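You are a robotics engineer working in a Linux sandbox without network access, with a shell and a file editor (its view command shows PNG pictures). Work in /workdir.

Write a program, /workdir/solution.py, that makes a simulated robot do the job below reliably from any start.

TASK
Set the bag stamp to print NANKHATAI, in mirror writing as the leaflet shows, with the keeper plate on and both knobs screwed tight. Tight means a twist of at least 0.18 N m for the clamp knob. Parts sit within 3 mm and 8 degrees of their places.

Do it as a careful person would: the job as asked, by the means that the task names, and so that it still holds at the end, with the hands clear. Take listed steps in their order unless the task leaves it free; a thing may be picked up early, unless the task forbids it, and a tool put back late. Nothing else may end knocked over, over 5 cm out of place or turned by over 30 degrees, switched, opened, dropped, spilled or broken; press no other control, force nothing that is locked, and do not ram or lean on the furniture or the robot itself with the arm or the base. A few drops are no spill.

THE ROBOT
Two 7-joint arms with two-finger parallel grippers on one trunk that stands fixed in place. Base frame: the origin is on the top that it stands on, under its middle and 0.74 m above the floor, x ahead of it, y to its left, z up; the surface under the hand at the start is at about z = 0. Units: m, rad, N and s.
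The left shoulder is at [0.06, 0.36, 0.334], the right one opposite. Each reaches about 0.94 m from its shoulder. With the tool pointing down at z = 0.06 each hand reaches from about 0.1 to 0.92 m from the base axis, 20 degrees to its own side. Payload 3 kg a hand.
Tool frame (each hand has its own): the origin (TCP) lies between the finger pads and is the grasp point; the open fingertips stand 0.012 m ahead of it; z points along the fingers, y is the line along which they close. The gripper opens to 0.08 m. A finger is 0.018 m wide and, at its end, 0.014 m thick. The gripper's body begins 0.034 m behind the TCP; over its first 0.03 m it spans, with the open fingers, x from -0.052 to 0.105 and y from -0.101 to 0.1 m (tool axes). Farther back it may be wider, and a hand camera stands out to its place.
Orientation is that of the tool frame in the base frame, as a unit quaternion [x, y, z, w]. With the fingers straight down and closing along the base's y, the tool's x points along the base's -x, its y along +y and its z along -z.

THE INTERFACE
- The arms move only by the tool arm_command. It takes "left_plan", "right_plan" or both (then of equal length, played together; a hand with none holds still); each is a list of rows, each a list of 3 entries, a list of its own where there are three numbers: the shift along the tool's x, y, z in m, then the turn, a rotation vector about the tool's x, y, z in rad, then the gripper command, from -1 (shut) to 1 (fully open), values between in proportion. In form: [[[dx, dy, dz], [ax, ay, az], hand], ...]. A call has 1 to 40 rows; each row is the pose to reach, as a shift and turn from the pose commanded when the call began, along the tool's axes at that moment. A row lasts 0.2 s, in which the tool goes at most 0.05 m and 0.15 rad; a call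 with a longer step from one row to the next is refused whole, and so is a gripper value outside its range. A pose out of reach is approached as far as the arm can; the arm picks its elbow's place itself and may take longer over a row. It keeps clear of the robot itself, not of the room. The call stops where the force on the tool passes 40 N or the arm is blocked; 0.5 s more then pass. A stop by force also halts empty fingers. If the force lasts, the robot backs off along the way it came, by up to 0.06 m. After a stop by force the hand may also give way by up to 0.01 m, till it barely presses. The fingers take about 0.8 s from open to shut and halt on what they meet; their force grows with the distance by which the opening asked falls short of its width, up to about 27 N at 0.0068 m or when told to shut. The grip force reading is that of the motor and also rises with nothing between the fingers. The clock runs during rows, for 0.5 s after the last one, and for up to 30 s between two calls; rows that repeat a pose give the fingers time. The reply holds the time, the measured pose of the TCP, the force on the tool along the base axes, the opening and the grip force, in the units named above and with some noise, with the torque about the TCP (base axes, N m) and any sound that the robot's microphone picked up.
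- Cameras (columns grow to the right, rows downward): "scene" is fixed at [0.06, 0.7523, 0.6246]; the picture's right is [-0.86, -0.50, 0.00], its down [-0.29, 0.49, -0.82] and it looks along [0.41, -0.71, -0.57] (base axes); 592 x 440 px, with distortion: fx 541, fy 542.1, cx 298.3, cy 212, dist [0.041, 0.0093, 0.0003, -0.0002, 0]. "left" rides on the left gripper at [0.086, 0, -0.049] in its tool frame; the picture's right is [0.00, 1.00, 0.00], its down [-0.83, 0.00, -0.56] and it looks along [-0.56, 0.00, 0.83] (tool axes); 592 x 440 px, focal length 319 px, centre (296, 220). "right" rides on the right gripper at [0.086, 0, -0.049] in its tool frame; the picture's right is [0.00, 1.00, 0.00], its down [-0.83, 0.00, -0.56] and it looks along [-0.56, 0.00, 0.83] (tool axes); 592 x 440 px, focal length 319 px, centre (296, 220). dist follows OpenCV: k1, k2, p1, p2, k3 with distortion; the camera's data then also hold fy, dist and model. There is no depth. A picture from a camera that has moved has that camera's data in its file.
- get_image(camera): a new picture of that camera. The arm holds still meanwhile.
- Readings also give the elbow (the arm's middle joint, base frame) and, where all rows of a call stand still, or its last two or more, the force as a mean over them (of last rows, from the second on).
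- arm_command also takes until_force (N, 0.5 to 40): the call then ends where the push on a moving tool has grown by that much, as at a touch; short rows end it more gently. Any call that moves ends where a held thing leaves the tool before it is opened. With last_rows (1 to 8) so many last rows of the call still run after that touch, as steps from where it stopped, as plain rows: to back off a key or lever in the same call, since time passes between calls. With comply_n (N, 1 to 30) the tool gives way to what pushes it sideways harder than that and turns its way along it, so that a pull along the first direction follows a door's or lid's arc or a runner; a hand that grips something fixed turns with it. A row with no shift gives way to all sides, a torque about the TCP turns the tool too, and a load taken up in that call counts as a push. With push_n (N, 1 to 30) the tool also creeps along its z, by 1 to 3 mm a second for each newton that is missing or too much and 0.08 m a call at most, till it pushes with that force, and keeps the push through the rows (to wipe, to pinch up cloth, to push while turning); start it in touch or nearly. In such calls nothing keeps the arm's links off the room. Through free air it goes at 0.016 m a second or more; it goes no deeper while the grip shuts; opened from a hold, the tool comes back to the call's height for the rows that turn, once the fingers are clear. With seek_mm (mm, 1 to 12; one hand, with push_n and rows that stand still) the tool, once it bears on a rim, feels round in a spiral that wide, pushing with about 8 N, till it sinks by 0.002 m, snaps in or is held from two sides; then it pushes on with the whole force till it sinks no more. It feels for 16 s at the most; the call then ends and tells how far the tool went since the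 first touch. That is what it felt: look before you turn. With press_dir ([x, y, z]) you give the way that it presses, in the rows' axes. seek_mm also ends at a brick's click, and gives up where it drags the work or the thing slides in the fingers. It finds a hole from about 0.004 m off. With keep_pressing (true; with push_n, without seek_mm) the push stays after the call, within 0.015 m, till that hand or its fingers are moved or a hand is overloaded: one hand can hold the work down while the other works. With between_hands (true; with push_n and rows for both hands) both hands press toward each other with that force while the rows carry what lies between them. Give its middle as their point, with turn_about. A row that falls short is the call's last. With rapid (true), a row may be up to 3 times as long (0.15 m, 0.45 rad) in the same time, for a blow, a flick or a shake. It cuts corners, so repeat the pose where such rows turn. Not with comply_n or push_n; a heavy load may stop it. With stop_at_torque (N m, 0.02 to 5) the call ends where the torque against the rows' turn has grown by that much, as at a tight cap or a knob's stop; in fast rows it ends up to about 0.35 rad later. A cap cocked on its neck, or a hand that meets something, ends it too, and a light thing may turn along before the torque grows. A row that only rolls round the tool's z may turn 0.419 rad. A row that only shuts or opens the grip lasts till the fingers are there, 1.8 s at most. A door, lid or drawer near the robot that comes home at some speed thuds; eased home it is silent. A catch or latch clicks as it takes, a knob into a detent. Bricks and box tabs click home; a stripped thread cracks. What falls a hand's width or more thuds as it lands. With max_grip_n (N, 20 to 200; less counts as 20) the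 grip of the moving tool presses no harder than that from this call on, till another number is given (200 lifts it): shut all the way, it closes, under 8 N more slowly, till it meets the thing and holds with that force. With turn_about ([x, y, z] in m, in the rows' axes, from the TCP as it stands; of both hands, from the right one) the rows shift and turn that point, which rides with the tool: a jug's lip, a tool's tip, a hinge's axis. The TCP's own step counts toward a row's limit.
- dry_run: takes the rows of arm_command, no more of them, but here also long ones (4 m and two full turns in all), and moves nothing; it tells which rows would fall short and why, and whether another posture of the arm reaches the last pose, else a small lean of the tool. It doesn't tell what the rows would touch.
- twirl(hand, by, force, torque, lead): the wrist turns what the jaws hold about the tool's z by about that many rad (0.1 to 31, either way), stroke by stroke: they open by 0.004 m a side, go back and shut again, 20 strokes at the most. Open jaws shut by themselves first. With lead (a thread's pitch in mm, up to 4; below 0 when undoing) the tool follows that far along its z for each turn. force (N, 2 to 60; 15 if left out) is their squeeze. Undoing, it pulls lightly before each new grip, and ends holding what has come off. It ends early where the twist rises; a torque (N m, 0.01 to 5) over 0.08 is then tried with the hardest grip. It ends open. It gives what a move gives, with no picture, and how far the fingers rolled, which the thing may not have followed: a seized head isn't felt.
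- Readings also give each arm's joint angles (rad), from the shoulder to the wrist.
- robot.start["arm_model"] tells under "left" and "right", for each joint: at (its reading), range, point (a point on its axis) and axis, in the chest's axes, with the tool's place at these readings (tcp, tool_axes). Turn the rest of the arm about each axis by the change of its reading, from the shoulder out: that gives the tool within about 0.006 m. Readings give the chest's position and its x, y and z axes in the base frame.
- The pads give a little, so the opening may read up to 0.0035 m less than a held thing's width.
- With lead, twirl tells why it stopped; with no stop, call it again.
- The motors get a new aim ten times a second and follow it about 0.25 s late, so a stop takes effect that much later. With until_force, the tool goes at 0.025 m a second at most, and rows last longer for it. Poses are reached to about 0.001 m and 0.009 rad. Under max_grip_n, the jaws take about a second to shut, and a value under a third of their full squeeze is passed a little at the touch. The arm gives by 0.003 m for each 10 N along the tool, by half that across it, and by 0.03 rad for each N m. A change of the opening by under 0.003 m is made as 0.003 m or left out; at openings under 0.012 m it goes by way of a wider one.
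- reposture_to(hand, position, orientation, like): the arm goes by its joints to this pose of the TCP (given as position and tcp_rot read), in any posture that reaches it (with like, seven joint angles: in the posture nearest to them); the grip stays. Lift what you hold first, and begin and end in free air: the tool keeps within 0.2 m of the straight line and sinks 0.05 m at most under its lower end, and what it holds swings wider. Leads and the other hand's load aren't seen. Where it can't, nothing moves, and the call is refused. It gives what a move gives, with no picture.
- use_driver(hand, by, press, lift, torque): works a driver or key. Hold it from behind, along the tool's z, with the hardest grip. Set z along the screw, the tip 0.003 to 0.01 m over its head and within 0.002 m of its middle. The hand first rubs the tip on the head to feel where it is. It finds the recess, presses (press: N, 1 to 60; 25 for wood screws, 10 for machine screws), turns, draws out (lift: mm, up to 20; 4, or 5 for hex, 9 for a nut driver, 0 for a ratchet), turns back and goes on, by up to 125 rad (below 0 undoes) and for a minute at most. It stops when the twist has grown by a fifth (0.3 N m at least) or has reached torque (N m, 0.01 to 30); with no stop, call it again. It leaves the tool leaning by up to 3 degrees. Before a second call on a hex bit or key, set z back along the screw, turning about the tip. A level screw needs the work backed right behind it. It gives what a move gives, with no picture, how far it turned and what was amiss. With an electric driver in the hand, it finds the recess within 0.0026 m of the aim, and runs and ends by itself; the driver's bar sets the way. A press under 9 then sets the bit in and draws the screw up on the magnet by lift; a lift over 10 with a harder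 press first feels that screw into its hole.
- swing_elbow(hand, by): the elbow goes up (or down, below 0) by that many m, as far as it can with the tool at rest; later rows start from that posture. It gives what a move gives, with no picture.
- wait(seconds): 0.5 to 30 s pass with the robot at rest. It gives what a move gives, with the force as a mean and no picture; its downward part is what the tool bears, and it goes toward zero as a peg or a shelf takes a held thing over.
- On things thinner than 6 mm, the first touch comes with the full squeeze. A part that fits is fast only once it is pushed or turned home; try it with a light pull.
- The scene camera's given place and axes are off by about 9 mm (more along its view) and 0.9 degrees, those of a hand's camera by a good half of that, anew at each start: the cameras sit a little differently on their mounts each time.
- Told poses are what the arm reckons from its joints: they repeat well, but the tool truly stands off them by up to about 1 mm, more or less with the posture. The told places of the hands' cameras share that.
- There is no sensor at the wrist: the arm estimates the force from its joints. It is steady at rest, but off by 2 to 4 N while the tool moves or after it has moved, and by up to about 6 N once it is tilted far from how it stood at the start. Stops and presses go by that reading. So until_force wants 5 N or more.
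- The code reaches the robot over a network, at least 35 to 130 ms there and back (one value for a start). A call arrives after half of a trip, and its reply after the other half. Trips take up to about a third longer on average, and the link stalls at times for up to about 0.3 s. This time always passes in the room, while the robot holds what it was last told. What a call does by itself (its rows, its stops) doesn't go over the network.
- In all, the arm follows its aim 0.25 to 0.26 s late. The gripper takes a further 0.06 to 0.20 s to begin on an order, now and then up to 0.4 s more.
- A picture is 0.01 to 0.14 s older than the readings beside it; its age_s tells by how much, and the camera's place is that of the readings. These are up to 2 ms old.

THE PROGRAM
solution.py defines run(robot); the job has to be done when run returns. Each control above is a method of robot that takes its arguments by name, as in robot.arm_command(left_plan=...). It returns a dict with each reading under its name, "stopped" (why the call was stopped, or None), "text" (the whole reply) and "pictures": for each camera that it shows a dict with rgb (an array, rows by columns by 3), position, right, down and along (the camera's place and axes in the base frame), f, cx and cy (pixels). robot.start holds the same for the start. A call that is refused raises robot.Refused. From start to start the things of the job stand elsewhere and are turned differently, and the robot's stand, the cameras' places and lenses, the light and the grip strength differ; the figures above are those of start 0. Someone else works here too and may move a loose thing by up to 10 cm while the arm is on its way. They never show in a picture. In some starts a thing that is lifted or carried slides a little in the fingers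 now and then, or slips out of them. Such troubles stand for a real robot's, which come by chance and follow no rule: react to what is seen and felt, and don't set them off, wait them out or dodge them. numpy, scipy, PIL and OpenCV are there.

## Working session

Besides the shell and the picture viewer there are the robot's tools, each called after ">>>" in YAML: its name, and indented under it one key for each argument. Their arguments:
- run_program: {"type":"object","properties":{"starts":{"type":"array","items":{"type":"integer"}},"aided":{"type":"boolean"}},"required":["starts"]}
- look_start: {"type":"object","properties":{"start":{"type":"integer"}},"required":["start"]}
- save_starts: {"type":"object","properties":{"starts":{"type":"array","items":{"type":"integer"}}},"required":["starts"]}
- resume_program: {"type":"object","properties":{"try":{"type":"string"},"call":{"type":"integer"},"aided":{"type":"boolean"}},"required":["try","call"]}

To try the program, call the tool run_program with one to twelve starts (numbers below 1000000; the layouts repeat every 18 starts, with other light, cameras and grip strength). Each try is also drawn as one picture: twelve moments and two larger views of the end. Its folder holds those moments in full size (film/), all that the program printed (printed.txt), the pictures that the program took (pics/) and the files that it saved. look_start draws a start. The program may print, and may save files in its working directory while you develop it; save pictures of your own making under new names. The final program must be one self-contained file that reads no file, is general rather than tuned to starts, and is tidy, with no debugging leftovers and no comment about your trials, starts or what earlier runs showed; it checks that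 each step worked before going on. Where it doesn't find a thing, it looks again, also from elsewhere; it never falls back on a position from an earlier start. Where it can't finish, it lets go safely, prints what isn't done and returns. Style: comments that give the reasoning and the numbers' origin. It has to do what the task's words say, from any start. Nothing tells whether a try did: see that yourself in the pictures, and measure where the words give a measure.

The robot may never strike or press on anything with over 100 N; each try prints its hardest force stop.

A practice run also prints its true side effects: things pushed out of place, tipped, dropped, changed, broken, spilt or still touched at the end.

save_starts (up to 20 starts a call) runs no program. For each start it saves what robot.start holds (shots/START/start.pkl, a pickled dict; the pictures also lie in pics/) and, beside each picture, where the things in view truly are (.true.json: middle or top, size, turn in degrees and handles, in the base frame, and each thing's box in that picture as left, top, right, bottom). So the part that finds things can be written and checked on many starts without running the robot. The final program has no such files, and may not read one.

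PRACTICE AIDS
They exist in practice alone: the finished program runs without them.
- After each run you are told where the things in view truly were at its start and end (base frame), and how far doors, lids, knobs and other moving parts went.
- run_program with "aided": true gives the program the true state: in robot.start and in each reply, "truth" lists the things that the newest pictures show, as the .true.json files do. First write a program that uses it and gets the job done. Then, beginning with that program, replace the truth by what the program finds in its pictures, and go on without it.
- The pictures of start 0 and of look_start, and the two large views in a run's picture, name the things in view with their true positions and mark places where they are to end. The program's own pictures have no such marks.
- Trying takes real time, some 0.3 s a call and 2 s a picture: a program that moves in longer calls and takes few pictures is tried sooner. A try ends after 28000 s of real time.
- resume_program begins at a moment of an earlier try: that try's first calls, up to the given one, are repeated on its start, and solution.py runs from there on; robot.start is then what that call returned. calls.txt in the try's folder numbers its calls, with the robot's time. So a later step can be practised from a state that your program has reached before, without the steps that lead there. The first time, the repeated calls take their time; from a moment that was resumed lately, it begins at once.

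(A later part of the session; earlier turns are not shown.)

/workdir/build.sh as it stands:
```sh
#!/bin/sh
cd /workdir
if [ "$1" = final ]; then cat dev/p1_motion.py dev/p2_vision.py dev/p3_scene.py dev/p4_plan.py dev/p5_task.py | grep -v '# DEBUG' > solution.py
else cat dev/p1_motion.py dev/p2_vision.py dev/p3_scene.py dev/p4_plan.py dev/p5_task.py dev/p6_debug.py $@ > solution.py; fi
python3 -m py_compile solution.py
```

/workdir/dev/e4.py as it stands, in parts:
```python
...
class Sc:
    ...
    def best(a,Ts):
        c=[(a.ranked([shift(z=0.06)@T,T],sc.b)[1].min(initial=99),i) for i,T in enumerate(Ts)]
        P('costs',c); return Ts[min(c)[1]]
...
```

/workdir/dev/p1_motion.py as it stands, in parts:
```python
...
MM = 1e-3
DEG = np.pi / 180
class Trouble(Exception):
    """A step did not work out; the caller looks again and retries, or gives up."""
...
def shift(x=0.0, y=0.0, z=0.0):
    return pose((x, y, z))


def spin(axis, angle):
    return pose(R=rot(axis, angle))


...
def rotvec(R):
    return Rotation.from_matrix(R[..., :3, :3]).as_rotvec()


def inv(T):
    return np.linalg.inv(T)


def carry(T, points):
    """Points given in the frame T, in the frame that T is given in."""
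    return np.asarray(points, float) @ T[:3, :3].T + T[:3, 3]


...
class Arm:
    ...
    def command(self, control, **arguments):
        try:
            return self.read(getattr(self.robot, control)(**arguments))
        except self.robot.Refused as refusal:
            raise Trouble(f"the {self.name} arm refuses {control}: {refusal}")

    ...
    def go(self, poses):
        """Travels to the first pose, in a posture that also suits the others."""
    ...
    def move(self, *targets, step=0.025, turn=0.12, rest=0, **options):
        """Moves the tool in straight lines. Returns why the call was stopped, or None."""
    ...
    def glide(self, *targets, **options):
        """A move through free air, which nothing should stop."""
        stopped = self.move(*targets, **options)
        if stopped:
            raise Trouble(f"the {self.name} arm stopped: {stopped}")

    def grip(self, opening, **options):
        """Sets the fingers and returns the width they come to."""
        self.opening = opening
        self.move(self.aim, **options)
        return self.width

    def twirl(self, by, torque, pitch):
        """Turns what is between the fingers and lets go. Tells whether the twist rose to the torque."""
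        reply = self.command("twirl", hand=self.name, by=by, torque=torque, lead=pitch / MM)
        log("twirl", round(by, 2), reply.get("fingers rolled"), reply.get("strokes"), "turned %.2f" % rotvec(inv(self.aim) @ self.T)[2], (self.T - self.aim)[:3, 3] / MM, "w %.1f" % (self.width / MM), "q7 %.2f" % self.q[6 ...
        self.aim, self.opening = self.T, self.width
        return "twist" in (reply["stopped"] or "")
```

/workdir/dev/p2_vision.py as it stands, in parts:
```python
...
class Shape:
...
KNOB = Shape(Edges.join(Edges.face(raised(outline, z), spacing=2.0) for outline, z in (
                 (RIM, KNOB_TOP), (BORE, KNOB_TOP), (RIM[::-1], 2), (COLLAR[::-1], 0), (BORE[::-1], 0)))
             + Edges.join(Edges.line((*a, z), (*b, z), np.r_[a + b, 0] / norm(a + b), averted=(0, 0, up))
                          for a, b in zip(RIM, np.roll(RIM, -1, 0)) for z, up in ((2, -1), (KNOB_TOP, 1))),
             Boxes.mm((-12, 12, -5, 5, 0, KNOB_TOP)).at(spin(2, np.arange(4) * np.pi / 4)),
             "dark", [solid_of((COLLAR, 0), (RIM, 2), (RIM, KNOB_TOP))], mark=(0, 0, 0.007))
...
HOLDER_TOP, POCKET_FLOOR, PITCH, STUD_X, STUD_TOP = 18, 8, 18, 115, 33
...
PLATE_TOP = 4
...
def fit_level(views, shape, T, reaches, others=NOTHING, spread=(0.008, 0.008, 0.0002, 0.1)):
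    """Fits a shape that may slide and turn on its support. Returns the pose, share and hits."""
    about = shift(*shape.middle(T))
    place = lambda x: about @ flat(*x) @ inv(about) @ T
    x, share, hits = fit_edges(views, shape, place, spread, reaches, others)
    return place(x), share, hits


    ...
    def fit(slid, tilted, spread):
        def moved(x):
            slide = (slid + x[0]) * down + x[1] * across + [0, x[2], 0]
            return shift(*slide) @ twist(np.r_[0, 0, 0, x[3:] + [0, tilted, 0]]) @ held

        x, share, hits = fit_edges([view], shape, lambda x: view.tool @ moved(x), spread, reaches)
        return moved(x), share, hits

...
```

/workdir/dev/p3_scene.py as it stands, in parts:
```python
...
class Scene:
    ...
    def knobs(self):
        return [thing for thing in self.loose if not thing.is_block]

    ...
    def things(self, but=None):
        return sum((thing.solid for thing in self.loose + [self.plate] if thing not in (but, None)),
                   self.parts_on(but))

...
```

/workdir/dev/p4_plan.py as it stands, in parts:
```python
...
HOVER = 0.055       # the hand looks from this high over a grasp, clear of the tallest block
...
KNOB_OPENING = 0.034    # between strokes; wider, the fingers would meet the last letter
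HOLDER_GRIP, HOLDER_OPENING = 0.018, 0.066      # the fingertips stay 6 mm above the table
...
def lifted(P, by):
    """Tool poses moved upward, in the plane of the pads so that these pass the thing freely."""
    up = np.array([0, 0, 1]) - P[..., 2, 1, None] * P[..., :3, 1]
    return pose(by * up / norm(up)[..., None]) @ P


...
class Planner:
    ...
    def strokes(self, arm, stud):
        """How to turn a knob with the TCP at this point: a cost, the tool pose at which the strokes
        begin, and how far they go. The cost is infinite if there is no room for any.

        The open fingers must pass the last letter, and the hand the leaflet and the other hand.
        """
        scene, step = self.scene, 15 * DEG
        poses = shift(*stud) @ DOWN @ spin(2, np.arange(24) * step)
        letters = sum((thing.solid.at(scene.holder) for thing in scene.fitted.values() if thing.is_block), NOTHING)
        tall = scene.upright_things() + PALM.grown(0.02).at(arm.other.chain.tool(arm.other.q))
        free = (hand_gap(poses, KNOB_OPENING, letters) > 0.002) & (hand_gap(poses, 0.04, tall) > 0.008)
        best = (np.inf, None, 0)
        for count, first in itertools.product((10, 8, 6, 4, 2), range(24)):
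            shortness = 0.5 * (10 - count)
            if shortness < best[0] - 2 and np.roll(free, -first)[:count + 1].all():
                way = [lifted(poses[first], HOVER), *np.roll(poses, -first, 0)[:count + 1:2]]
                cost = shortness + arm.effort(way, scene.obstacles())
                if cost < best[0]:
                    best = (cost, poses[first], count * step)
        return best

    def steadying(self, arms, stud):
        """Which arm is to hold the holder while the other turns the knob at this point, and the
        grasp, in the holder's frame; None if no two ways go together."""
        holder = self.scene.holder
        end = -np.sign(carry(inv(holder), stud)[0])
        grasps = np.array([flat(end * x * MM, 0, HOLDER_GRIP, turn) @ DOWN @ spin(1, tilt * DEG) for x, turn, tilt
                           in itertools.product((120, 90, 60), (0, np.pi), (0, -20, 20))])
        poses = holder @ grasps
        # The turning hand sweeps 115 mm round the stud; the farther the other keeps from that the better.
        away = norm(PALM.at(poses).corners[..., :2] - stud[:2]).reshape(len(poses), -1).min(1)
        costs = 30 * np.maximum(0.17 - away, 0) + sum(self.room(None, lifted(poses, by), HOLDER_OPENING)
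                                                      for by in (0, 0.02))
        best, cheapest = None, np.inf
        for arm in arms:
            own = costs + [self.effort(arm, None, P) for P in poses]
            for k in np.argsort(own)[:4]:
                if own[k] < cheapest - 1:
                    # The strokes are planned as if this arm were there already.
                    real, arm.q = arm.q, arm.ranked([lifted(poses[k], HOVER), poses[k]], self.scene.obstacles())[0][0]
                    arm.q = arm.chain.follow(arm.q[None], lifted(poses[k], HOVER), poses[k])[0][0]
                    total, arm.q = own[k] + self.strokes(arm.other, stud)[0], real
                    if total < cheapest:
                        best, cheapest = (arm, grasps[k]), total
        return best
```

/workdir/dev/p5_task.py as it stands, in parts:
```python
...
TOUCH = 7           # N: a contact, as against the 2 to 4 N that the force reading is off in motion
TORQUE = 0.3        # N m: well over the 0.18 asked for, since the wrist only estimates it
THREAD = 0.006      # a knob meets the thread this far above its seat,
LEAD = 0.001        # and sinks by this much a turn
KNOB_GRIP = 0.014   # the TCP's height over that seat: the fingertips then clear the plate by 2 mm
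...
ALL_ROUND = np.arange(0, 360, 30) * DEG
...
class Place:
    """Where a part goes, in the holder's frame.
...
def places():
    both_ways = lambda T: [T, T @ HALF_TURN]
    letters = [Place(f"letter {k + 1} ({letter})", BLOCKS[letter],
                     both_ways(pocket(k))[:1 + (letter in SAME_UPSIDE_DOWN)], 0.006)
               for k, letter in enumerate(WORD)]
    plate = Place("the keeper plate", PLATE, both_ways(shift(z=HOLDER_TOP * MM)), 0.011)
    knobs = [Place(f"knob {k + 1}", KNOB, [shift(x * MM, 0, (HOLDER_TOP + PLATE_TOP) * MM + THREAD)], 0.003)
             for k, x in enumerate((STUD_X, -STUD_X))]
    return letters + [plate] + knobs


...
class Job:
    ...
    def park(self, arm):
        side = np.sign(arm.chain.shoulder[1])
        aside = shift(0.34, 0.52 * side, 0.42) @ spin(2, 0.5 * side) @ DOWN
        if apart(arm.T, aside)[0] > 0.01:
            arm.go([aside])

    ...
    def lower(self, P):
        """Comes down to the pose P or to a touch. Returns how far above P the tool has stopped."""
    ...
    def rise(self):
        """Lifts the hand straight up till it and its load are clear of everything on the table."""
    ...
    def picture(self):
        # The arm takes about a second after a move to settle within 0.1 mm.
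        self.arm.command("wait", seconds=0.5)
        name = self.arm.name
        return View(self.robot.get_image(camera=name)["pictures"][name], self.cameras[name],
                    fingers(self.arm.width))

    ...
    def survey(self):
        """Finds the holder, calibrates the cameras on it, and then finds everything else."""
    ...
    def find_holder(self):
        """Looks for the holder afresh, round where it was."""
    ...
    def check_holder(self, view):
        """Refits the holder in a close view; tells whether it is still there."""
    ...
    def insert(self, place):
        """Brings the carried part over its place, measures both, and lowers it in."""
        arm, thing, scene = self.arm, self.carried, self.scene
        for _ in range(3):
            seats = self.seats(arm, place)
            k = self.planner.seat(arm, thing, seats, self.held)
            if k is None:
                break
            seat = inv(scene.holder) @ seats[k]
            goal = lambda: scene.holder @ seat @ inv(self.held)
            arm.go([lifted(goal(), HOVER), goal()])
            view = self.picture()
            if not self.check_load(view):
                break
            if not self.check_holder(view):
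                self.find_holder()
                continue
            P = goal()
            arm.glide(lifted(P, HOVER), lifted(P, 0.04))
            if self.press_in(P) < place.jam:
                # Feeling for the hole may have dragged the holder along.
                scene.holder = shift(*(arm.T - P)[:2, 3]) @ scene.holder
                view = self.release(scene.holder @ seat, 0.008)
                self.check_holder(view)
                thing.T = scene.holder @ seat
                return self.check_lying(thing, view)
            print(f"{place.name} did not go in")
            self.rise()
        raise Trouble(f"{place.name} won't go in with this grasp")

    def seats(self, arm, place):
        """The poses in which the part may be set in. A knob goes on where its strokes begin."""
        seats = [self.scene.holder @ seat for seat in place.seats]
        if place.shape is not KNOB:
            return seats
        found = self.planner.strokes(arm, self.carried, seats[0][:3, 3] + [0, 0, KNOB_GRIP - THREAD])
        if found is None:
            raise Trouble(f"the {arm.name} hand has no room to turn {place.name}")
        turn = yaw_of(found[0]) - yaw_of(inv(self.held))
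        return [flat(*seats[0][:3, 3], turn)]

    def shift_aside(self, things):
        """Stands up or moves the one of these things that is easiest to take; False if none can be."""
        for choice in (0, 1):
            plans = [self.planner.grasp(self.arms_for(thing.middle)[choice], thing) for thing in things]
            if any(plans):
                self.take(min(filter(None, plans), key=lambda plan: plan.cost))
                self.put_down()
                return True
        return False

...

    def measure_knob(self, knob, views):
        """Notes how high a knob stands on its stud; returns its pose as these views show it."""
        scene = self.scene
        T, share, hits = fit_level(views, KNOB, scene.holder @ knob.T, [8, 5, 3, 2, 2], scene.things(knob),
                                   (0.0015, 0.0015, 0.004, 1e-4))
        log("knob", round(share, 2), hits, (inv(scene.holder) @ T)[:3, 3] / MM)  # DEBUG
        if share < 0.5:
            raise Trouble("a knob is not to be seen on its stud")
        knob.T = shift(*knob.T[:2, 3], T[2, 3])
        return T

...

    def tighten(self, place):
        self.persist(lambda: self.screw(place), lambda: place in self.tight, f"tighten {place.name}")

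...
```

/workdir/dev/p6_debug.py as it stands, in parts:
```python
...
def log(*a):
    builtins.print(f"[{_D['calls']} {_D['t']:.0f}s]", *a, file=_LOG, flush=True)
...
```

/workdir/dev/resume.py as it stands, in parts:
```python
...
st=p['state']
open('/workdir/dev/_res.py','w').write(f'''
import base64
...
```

```bash
cd /workdir
sed -i 's/PALM.grown(0.02).at(arm.other/PALM.grown(0.01).at(arm.other/' dev/p4_plan.py
export OMP_NUM_THREADS=1; (python3 dev/t40.py 'range(0,9)' > v/o1.txt 2>&1 & python3 dev/t40.py 'range(9,18)' > v/o2.txt 2>&1; wait); cat v/o1.txt v/o2.txt
```

```text
0 yaw -28 [ 0.41 -0.16] helper left x -120 tilt -0 cost 1.9 stroke 150 gap 71 3.9s
0 yaw -28 [ 0.2  -0.05] helper right x 120 tilt -20 cost 2.0 stroke 150 gap 31 5.1s
1 yaw -13 [0.46 0.02] helper left x -120 tilt -0 cost 4.5 stroke 90 gap 38 1.4s
1 yaw -13 [0.23 0.07] helper left x 120 tilt 20 cost 2.0 stroke 150 gap 36 9.1s
2 yaw -19 [ 0.41 -0.03] helper left x -120 tilt -0 cost 2.0 stroke 150 gap 66 11.4s
2 yaw -19 [0.19 0.04] helper left x 120 tilt 20 cost 2.7 stroke 150 gap 24 7.4s
3 yaw -172 [ 0.19 -0.15] helper right x -120 tilt 20 cost 2.1 stroke 150 gap 29 16.5s
3 yaw -172 [ 0.42 -0.12] helper left x 120 tilt -0 cost 2.6 stroke 150 gap 32 6.3s
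4 yaw -158 [0.2  0.01] helper left x -90 tilt -20 cost 2.0 stroke 150 gap 44 5.1s
4 yaw -158 [0.42 0.1 ] helper right x 120 tilt -0 cost 1.6 stroke 150 gap 28 4.2s
5 yaw -139 [ 0.22 -0.04] helper left x -90 tilt -20 cost 2.5 stroke 150 gap 62 9.5s
5 yaw -139 [0.4  0.11] helper right x 120 tilt -0 cost 2.4 stroke 120 gap 33 1.5s
6 yaw -9 [0.42 0.02] helper left x -120 tilt -0 cost 2.0 stroke 150 gap 66 5.3s
6 yaw -9 [0.19 0.05] helper left x 90 tilt -20 cost 3.0 stroke 150 gap 17 5.1s
7 yaw -121 [ 0.31 -0.18] helper left x -120 tilt -20 cost 4.0 stroke 150 gap 66 16.3s
7 yaw -121 [0.43 0.01] helper right x 90 tilt -20 cost 1.4 stroke 150 gap 76 4.4s
8 yaw -15 [ 0.47 -0.23] helper left x -90 tilt -20 cost 4.0 stroke 60 gap 42 0.8s
8 yaw -15 [ 0.25 -0.17] helper right x 120 tilt 20 cost 1.6 stroke 150 gap 34 4.0s
9 yaw -173 [0.18 0.05] helper right x -90 tilt 20 cost 7.6 stroke 30 gap 33 0.9s
9 yaw -173 [0.41 0.08] helper right x 90 tilt -0 cost 6.4 stroke 30 gap 29 0.6s
10 yaw -14 [ 0.45 -0.08] helper left x -120 tilt -0 cost 2.0 stroke 150 gap 62 3.4s
10 yaw -14 [ 0.22 -0.03] helper right x 120 tilt 20 cost 1.7 stroke 150 gap 28 6.2s
11 yaw -52 [0.39 0.01] helper left x -90 tilt -20 cost 1.7 stroke 150 gap 82 8.6s
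11 yaw -52 [0.25 0.19] helper right x 120 tilt -20 cost 5.1 stroke 150 gap 61 22.7s
12 yaw -26 [ 0.41 -0.12] helper left x -120 tilt -0 cost 2.0 stroke 150 gap 68 5.2s
12 yaw -26 [ 0.2  -0.02] helper right x 90 tilt -20 cost 2.0 stroke 150 gap 28 3.8s
13 yaw -101 [ 0.31 -0.13] helper left x -120 tilt -0 cost 2.7 stroke 150 gap 82 13.0s
13 yaw -101 [0.36 0.09] helper right x 120 tilt -0 cost 1.4 stroke 150 gap 68 8.0s
14 yaw -163 [ 0.18 -0.17] helper right x -120 tilt -20 cost 2.7 stroke 150 gap 17 14.2s
14 yaw -163 [ 0.39 -0.1 ] helper right x 120 tilt -0 cost 4.4 stroke 150 gap 4 8.0s
15 yaw -12 [0.44 0.02] helper left x -120 tilt -0 cost 2.0 stroke 150 gap 64 13.0s
15 yaw -12 [0.22 0.07] helper left x 120 tilt 20 cost 1.8 stroke 150 gap 32 10.4s
16 yaw -178 [ 0.2  -0.02] helper right x -120 tilt 20 cost 2.2 stroke 150 gap 29 4.4s
16 yaw -178 [ 0.43 -0.01] helper right x 90 tilt -0 cost 2.3 stroke 150 gap 31 4.0s
17 yaw -134 [ 0.26 -0.14] helper right x -120 tilt -20 cost 3.0 stroke 150 gap 13 11.8s
17 yaw -134 [0.42 0.02] helper right x 90 tilt -0 cost 1.4 stroke 150 gap 31 4.9s
```

```bash
cd /workdir; python3 - <<'E'
import sys; sys.path.insert(0,'/workdir/dev'); from sub import *
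sub(4,'if shortness < best[0] - 2 and','if shortness < best[0] - 2.5 and')
sub(4,'if own[k] < cheapest - 1:','if own[k] < cheapest - 2.5:')
cut(1,'    def twirl(self, by, torque, pitch):',None,'''    def twist(self):
        """The torque on the tool about the vertical. A single reading is good to 0.07 N m, the mean
        of three seconds at rest to 0.01."""
        return self.command("wait", seconds=3)[f"{self.name}_ft_torque"][2]
''')
sub(5,'''    knobs = [Place(f"knob {k + 1}", KNOB, [shift(x * MM, 0, (HOLDER_TOP + PLATE_TOP) * MM + THREAD)], 0.003)
''','''    knobs = [Place(f"knob {k + 1}", KNOB, list(shift(x * MM, 0, KNOB_SEAT + THREAD) @ spin(2, ALL_ROUND)), 0.003)
''')
sub(5,'''THREAD = 0.006      # a knob meets the thread this far above its seat,
''','''KNOB_SEAT = (HOLDER_TOP + PLATE_TOP) * MM
THREAD = 0.006      # a knob meets the thread this far above its seat,
''')
sub(5,'''            seats = self.seats(arm, place)
''','''            seats = [scene.holder @ seat for seat in place.seats]
''')
cut(5,'    def seats(self, arm, place):','    def shift_aside(','')
cut(5,'    def measure_knob(self, knob, views):','    def tighten(self, place):','''    def measure_knob(self, knob, view):
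        """Notes how high a knob stands on its stud; returns its pose as the view shows it."""
        scene = self.scene
        fits = [fit_level([view], KNOB, scene.holder @ shift(*knob.T[:2, 3], z), [5, 3, 2, 2], scene.things(knob),
                          (0.001, 0.001, 0.002, 1e-4)) for z in KNOB_SEAT + np.linspace(0, THREAD, 5)]
        T, share, hits = max(fits, key=lambda fit: fit[1] * fit[2])
        log("knob", [(round(f[1], 2), f[2], round(f[0][2, 3] / MM, 1)) for f in fits], (inv(scene.holder) @ T)[:3, 3] / MM)  # DEBUG
        if share < 0.5:
            raise Trouble("a knob is not to be seen on its stud")
        knob.T = shift(*knob.T[:2, 3], T[2, 3])
        return T

    def steady(self, arm, grasp):
        """Takes hold of the holder. Left to itself it would turn along at about 0.2 N m."""
        scene, self.arm = self.scene, arm
        arm.grip(HOLDER_OPENING)
        arm.go([lifted(scene.holder @ grasp, HOVER), scene.holder @ grasp])
        if not self.check_holder(self.picture()):
            self.find_holder()
            raise Trouble("the holder isn't where it was")
        P = scene.holder @ grasp
        arm.glide(lifted(P, 0.045))
        if self.lower(P) > 0.002 or abs(arm.grip(0) - 0.051) > 0.004:
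            raise Trouble("the hand didn't get hold of the holder")

    def turn_home(self, P, stroke):
        """Turns the knob between the fingers, stroke by stroke from the pose P, till it is tight."""
        arm, turned = self.arm, 0
        while turned < 2 * np.pi * (THREAD / LEAD + 2):
            if abs(arm.grip(0) - 0.025) > 0.003:
                raise Trouble("the fingers didn't shut on the knob as they should")
            stopped = arm.move(P @ spin(2, stroke), turn=0.2, stop_at_torque=TORQUE)
            rolled = rotvec(inv(P) @ arm.T)[2]
            turned += max(rolled, 0.1)
            # The reading has an offset, so the twist is what goes when the fingers let go.
            twist = stopped and arm.twist()
            arm.grip(KNOB_OPENING)
            twist = stopped and twist - arm.twist()
            log("stroke", round(turned, 1), stopped, twist, arm.force)  # DEBUG
            if stopped and twist > TIGHT:
                return
            arm.glide(P @ spin(2, rolled), P, turn=0.4)
        raise Trouble("the knob turns on and on")

    def screw(self, place):
        """One hand holds the holder while the other turns the knob down; then looks whether it is home."""
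        scene, knob = self.scene, self.scene.fitted[place]
        stud = lambda: carry(scene.holder, [*knob.T[:2, 3], KNOB_SEAT + KNOB_GRIP])
        for arm in (self.arm, self.arm.other):
            self.park(arm)
        found = self.planner.steadying((self.left, self.right), stud())
        if found is None:
            raise Trouble(f"the hands have no room to tighten {place.name}")
        helper, arm = found[0], found[0].other
        log("steady", helper.name, found[1][:3, 3] / MM, np.arcsin(found[1][2, 0]) / DEG)  # DEBUG
        try:
            self.steady(*found)
            self.arm = arm
            _, P, stroke = self.planner.strokes(arm, stud())
            if P is None:
                raise Trouble(f"there is no room to turn {place.name}")
            arm.grip(KNOB_OPENING)
            arm.go([lifted(P, HOVER), *(P @ spin(2, np.linspace(0, stroke, 4)))])
            view = self.picture()
            self.check_holder(view)
            P[:2, 3] = self.measure_knob(knob, view)[:2, 3]
            arm.glide(lifted(P, 0.045))
            if self.lower(P) > 0.002:
                raise Trouble(f"the hand met something over {place.name}")
            self.turn_home(P, stroke)
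            self.rise()
            self.measure_knob(knob, self.picture())
        finally:
            # The turning hand leaves first: it may reach over the other.
            for self.arm, opening in ((arm, KNOB_OPENING), (helper, HOLDER_OPENING)):
                self.arm.grip(opening)
                self.rise()
                self.park(self.arm)
        if knob.T[2, 3] > KNOB_SEAT + 0.002:
            raise Trouble(f"{place.name} is stuck short of the plate")
        self.tight.append(place)

''')
sub(5,'''TORQUE = 0.3        # N m: well over the 0.18 asked for, since the wrist only estimates it
''','''TIGHT = 0.27        # N m: half as much again as is asked for, since the wrist only estimates it
TORQUE = 0.3
''')
E
cat > dev/e23.py <<'E'
def _turn(self, P, stroke):
    arm, turned = self.arm, 0
    def truth():
        o = self.robot.r.get_image(camera=arm.name); t = [t for t in o["truth"] if "knob" in t["name"] or "holder" in t["name"]]
        log("TRUTH", [(t["name"][:5], t["centre"], t["yaw"]) for t in t], "rel", (t[1]["yaw"] - t[0]["yaw"]) % 360 if len(t) > 1 else None)
    limits = [0.3] * 3 + [0.4] * 2 + [0.5] * 2 + [0.7, 0.7, 1.0, 1.0, 2.0]
    truth(); log("stroke", stroke)
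    while turned < 60 and limits:
        arm.grip(0)
        stopped = arm.move(P @ spin(2, stroke), turn=0.2 if turned < 35 else 0.05, stop_at_torque=limits[0])
        rolled = rotvec(inv(P) @ arm.T)[2]; turned += rolled
        if stopped or turned > 35:
            a = [arm.twist() for _ in range(2)]; w = arm.width; f = arm.force; arm.grip(KNOB_OPENING); b = arm.twist()
            log("limit", limits[0], "rolled %.2f %.2f" % (rolled, turned), stopped and stopped[:90], np.round(a, 3), round(b, 3), "w %.1f" % (w / MM), f); truth()
            if turned > 37: limits.pop(0)
        arm.grip(KNOB_OPENING); arm.glide(P @ spin(2, rolled), P, turn=0.4)
Job.turn_home = _turn
def _work(self):
    self.survey(); self.scene.complete = lambda: True
    place = self.places[10]; knob = self.scene.knobs[-1]
    log([(str(t), t.middle) for t in self.scene.loose], self.scene.fitted.keys())
    if place not in self.scene.fitted: self.fit(place)
    self.screw(place)
Job.work = _work
E
grep -n "pic 3[3-9]" runs/018_start3/log.txt; python3 dev/resume.py 018_start3 36 dev/e23.py
```

```text
73:[140 251s] pic 33 take right
77:[149 266s] pic 34 insert right
81:[156 275s] pic 35 release right
85:[162 280s] pic 36 _screw right
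235:[462 641s] pic 37 _screw right
[162 280s] pic 36 _screw right
RESUME AT CALL 476
```

```bash
cd /workdir; sed -n 158,166p runs/018_start3/calls.txt | cut -c1-150; sed -i 's/knob = self.scene.knobs\[-1\]/pass/' dev/e23.py; python3 dev/resume.py 018_start3 36 dev/e23.py
```

```text
158 277.9 s reposture_to
159 279.0 s reposture_to
160 279.1 s dry_run
161 280.2 s wait
162 280.3 s get_image
163 281.3 s arm_command
164 282.9 s arm_command
165 285.7 s arm_command
166 285.7 s get_image
[162 280s] pic 36 _screw right
RESUME AT CALL 476
```

>>> resume_program:
  try: "018_start3"
  call: 162
  aided: true

```text
start 3: the program ran to its end; ended at 330 s after 17 calls; force stops 0; side effects: none; picture: runs/021_start3/film.png
truly, at the start (base frame, m): stamp holder middle [0.303, -0.138, 0.017], turned 8.0 degrees; letter n block middle [0.285, 0.264, 0.024], turned 13.0 degrees; letter a block middle [0.417, 0.3, 0.024], turned 173.0 degrees; letter n block middle [0.243, 0.269, 0.024], turned 131.0 degrees; letter k block middle [0.483, 0.269, 0.011], turned 79.0 degrees; letter h block middle [0.325, 0.131, 0.024], turned -121.0 degrees; letter a block middle [0.382, 0.159, 0.024], turned -48.0 degrees; letter t block middle [0.279, 0.071, 0.007], turned -141.0 degrees; letter a block middle [0.404, 0.08, 0.007], turned 68.0 degrees; letter i block middle [0.463, 0.239, 0.007], turned -170.0 degrees; keeper plate middle [0.353, -0.297, 0.022], turned 1.0 degrees; clamp knob middle [0.31, -0.351, 0.014], turned -156.0 degrees; stamp leaflet middle [0.622, -0.03, 0.133], turned -92.0 degrees; letter l block middle [0.405, 0.235, 0.024], turned -90.0 degrees; keeper board middle [0.353, -0.317, 0.01], turned -89.0 degrees; letter board middle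 [0.335, 0.21, 0.004], turned -90.0 degrees
truly, at the end (base frame, m): stamp holder middle [0.302, -0.136, 0.017], turned 8.0 degrees; letter n block middle [0.285, 0.264, 0.024], turned 13.0 degrees; letter a block middle [0.417, 0.3, 0.024], turned 173.0 degrees; letter n block middle [0.243, 0.269, 0.024], turned 131.0 degrees; letter k block middle [0.483, 0.269, 0.011], turned 79.0 degrees; letter h block middle [0.325, 0.131, 0.024], turned -121.0 degrees; letter a block middle [0.382, 0.159, 0.024], turned -48.0 degrees; letter t block middle [0.279, 0.071, 0.007], turned -141.0 degrees; letter a block middle [0.404, 0.08, 0.007], turned 68.0 degrees; letter i block middle [0.463, 0.239, 0.007], turned -170.0 degrees; keeper plate middle [0.303, -0.137, 0.02], turned 8.0 degrees; red towel middle [0.47, -0.584, 0.021], its own corners [[0.528, -0.678, 0.004], [0.454, -0.61, 0.001], [0.38, -0.579, 0.005], [0.516, -0.52, 0.007]], 20% lying open
the left arm finds no way to [ 0.19 -0.15  0.09]
Not done: letter 1 (N) is not on; letter 2 (A) is not on; letter 3 (N) is not on; letter 4 (K) is not on; letter 5 (H) is not on; letter 6 (A) is not on; letter 7 (T) is not on; letter 8 (A) is not on; letter 9 (I) is not on; knob 1 is not tight; knob 2 is not on
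```

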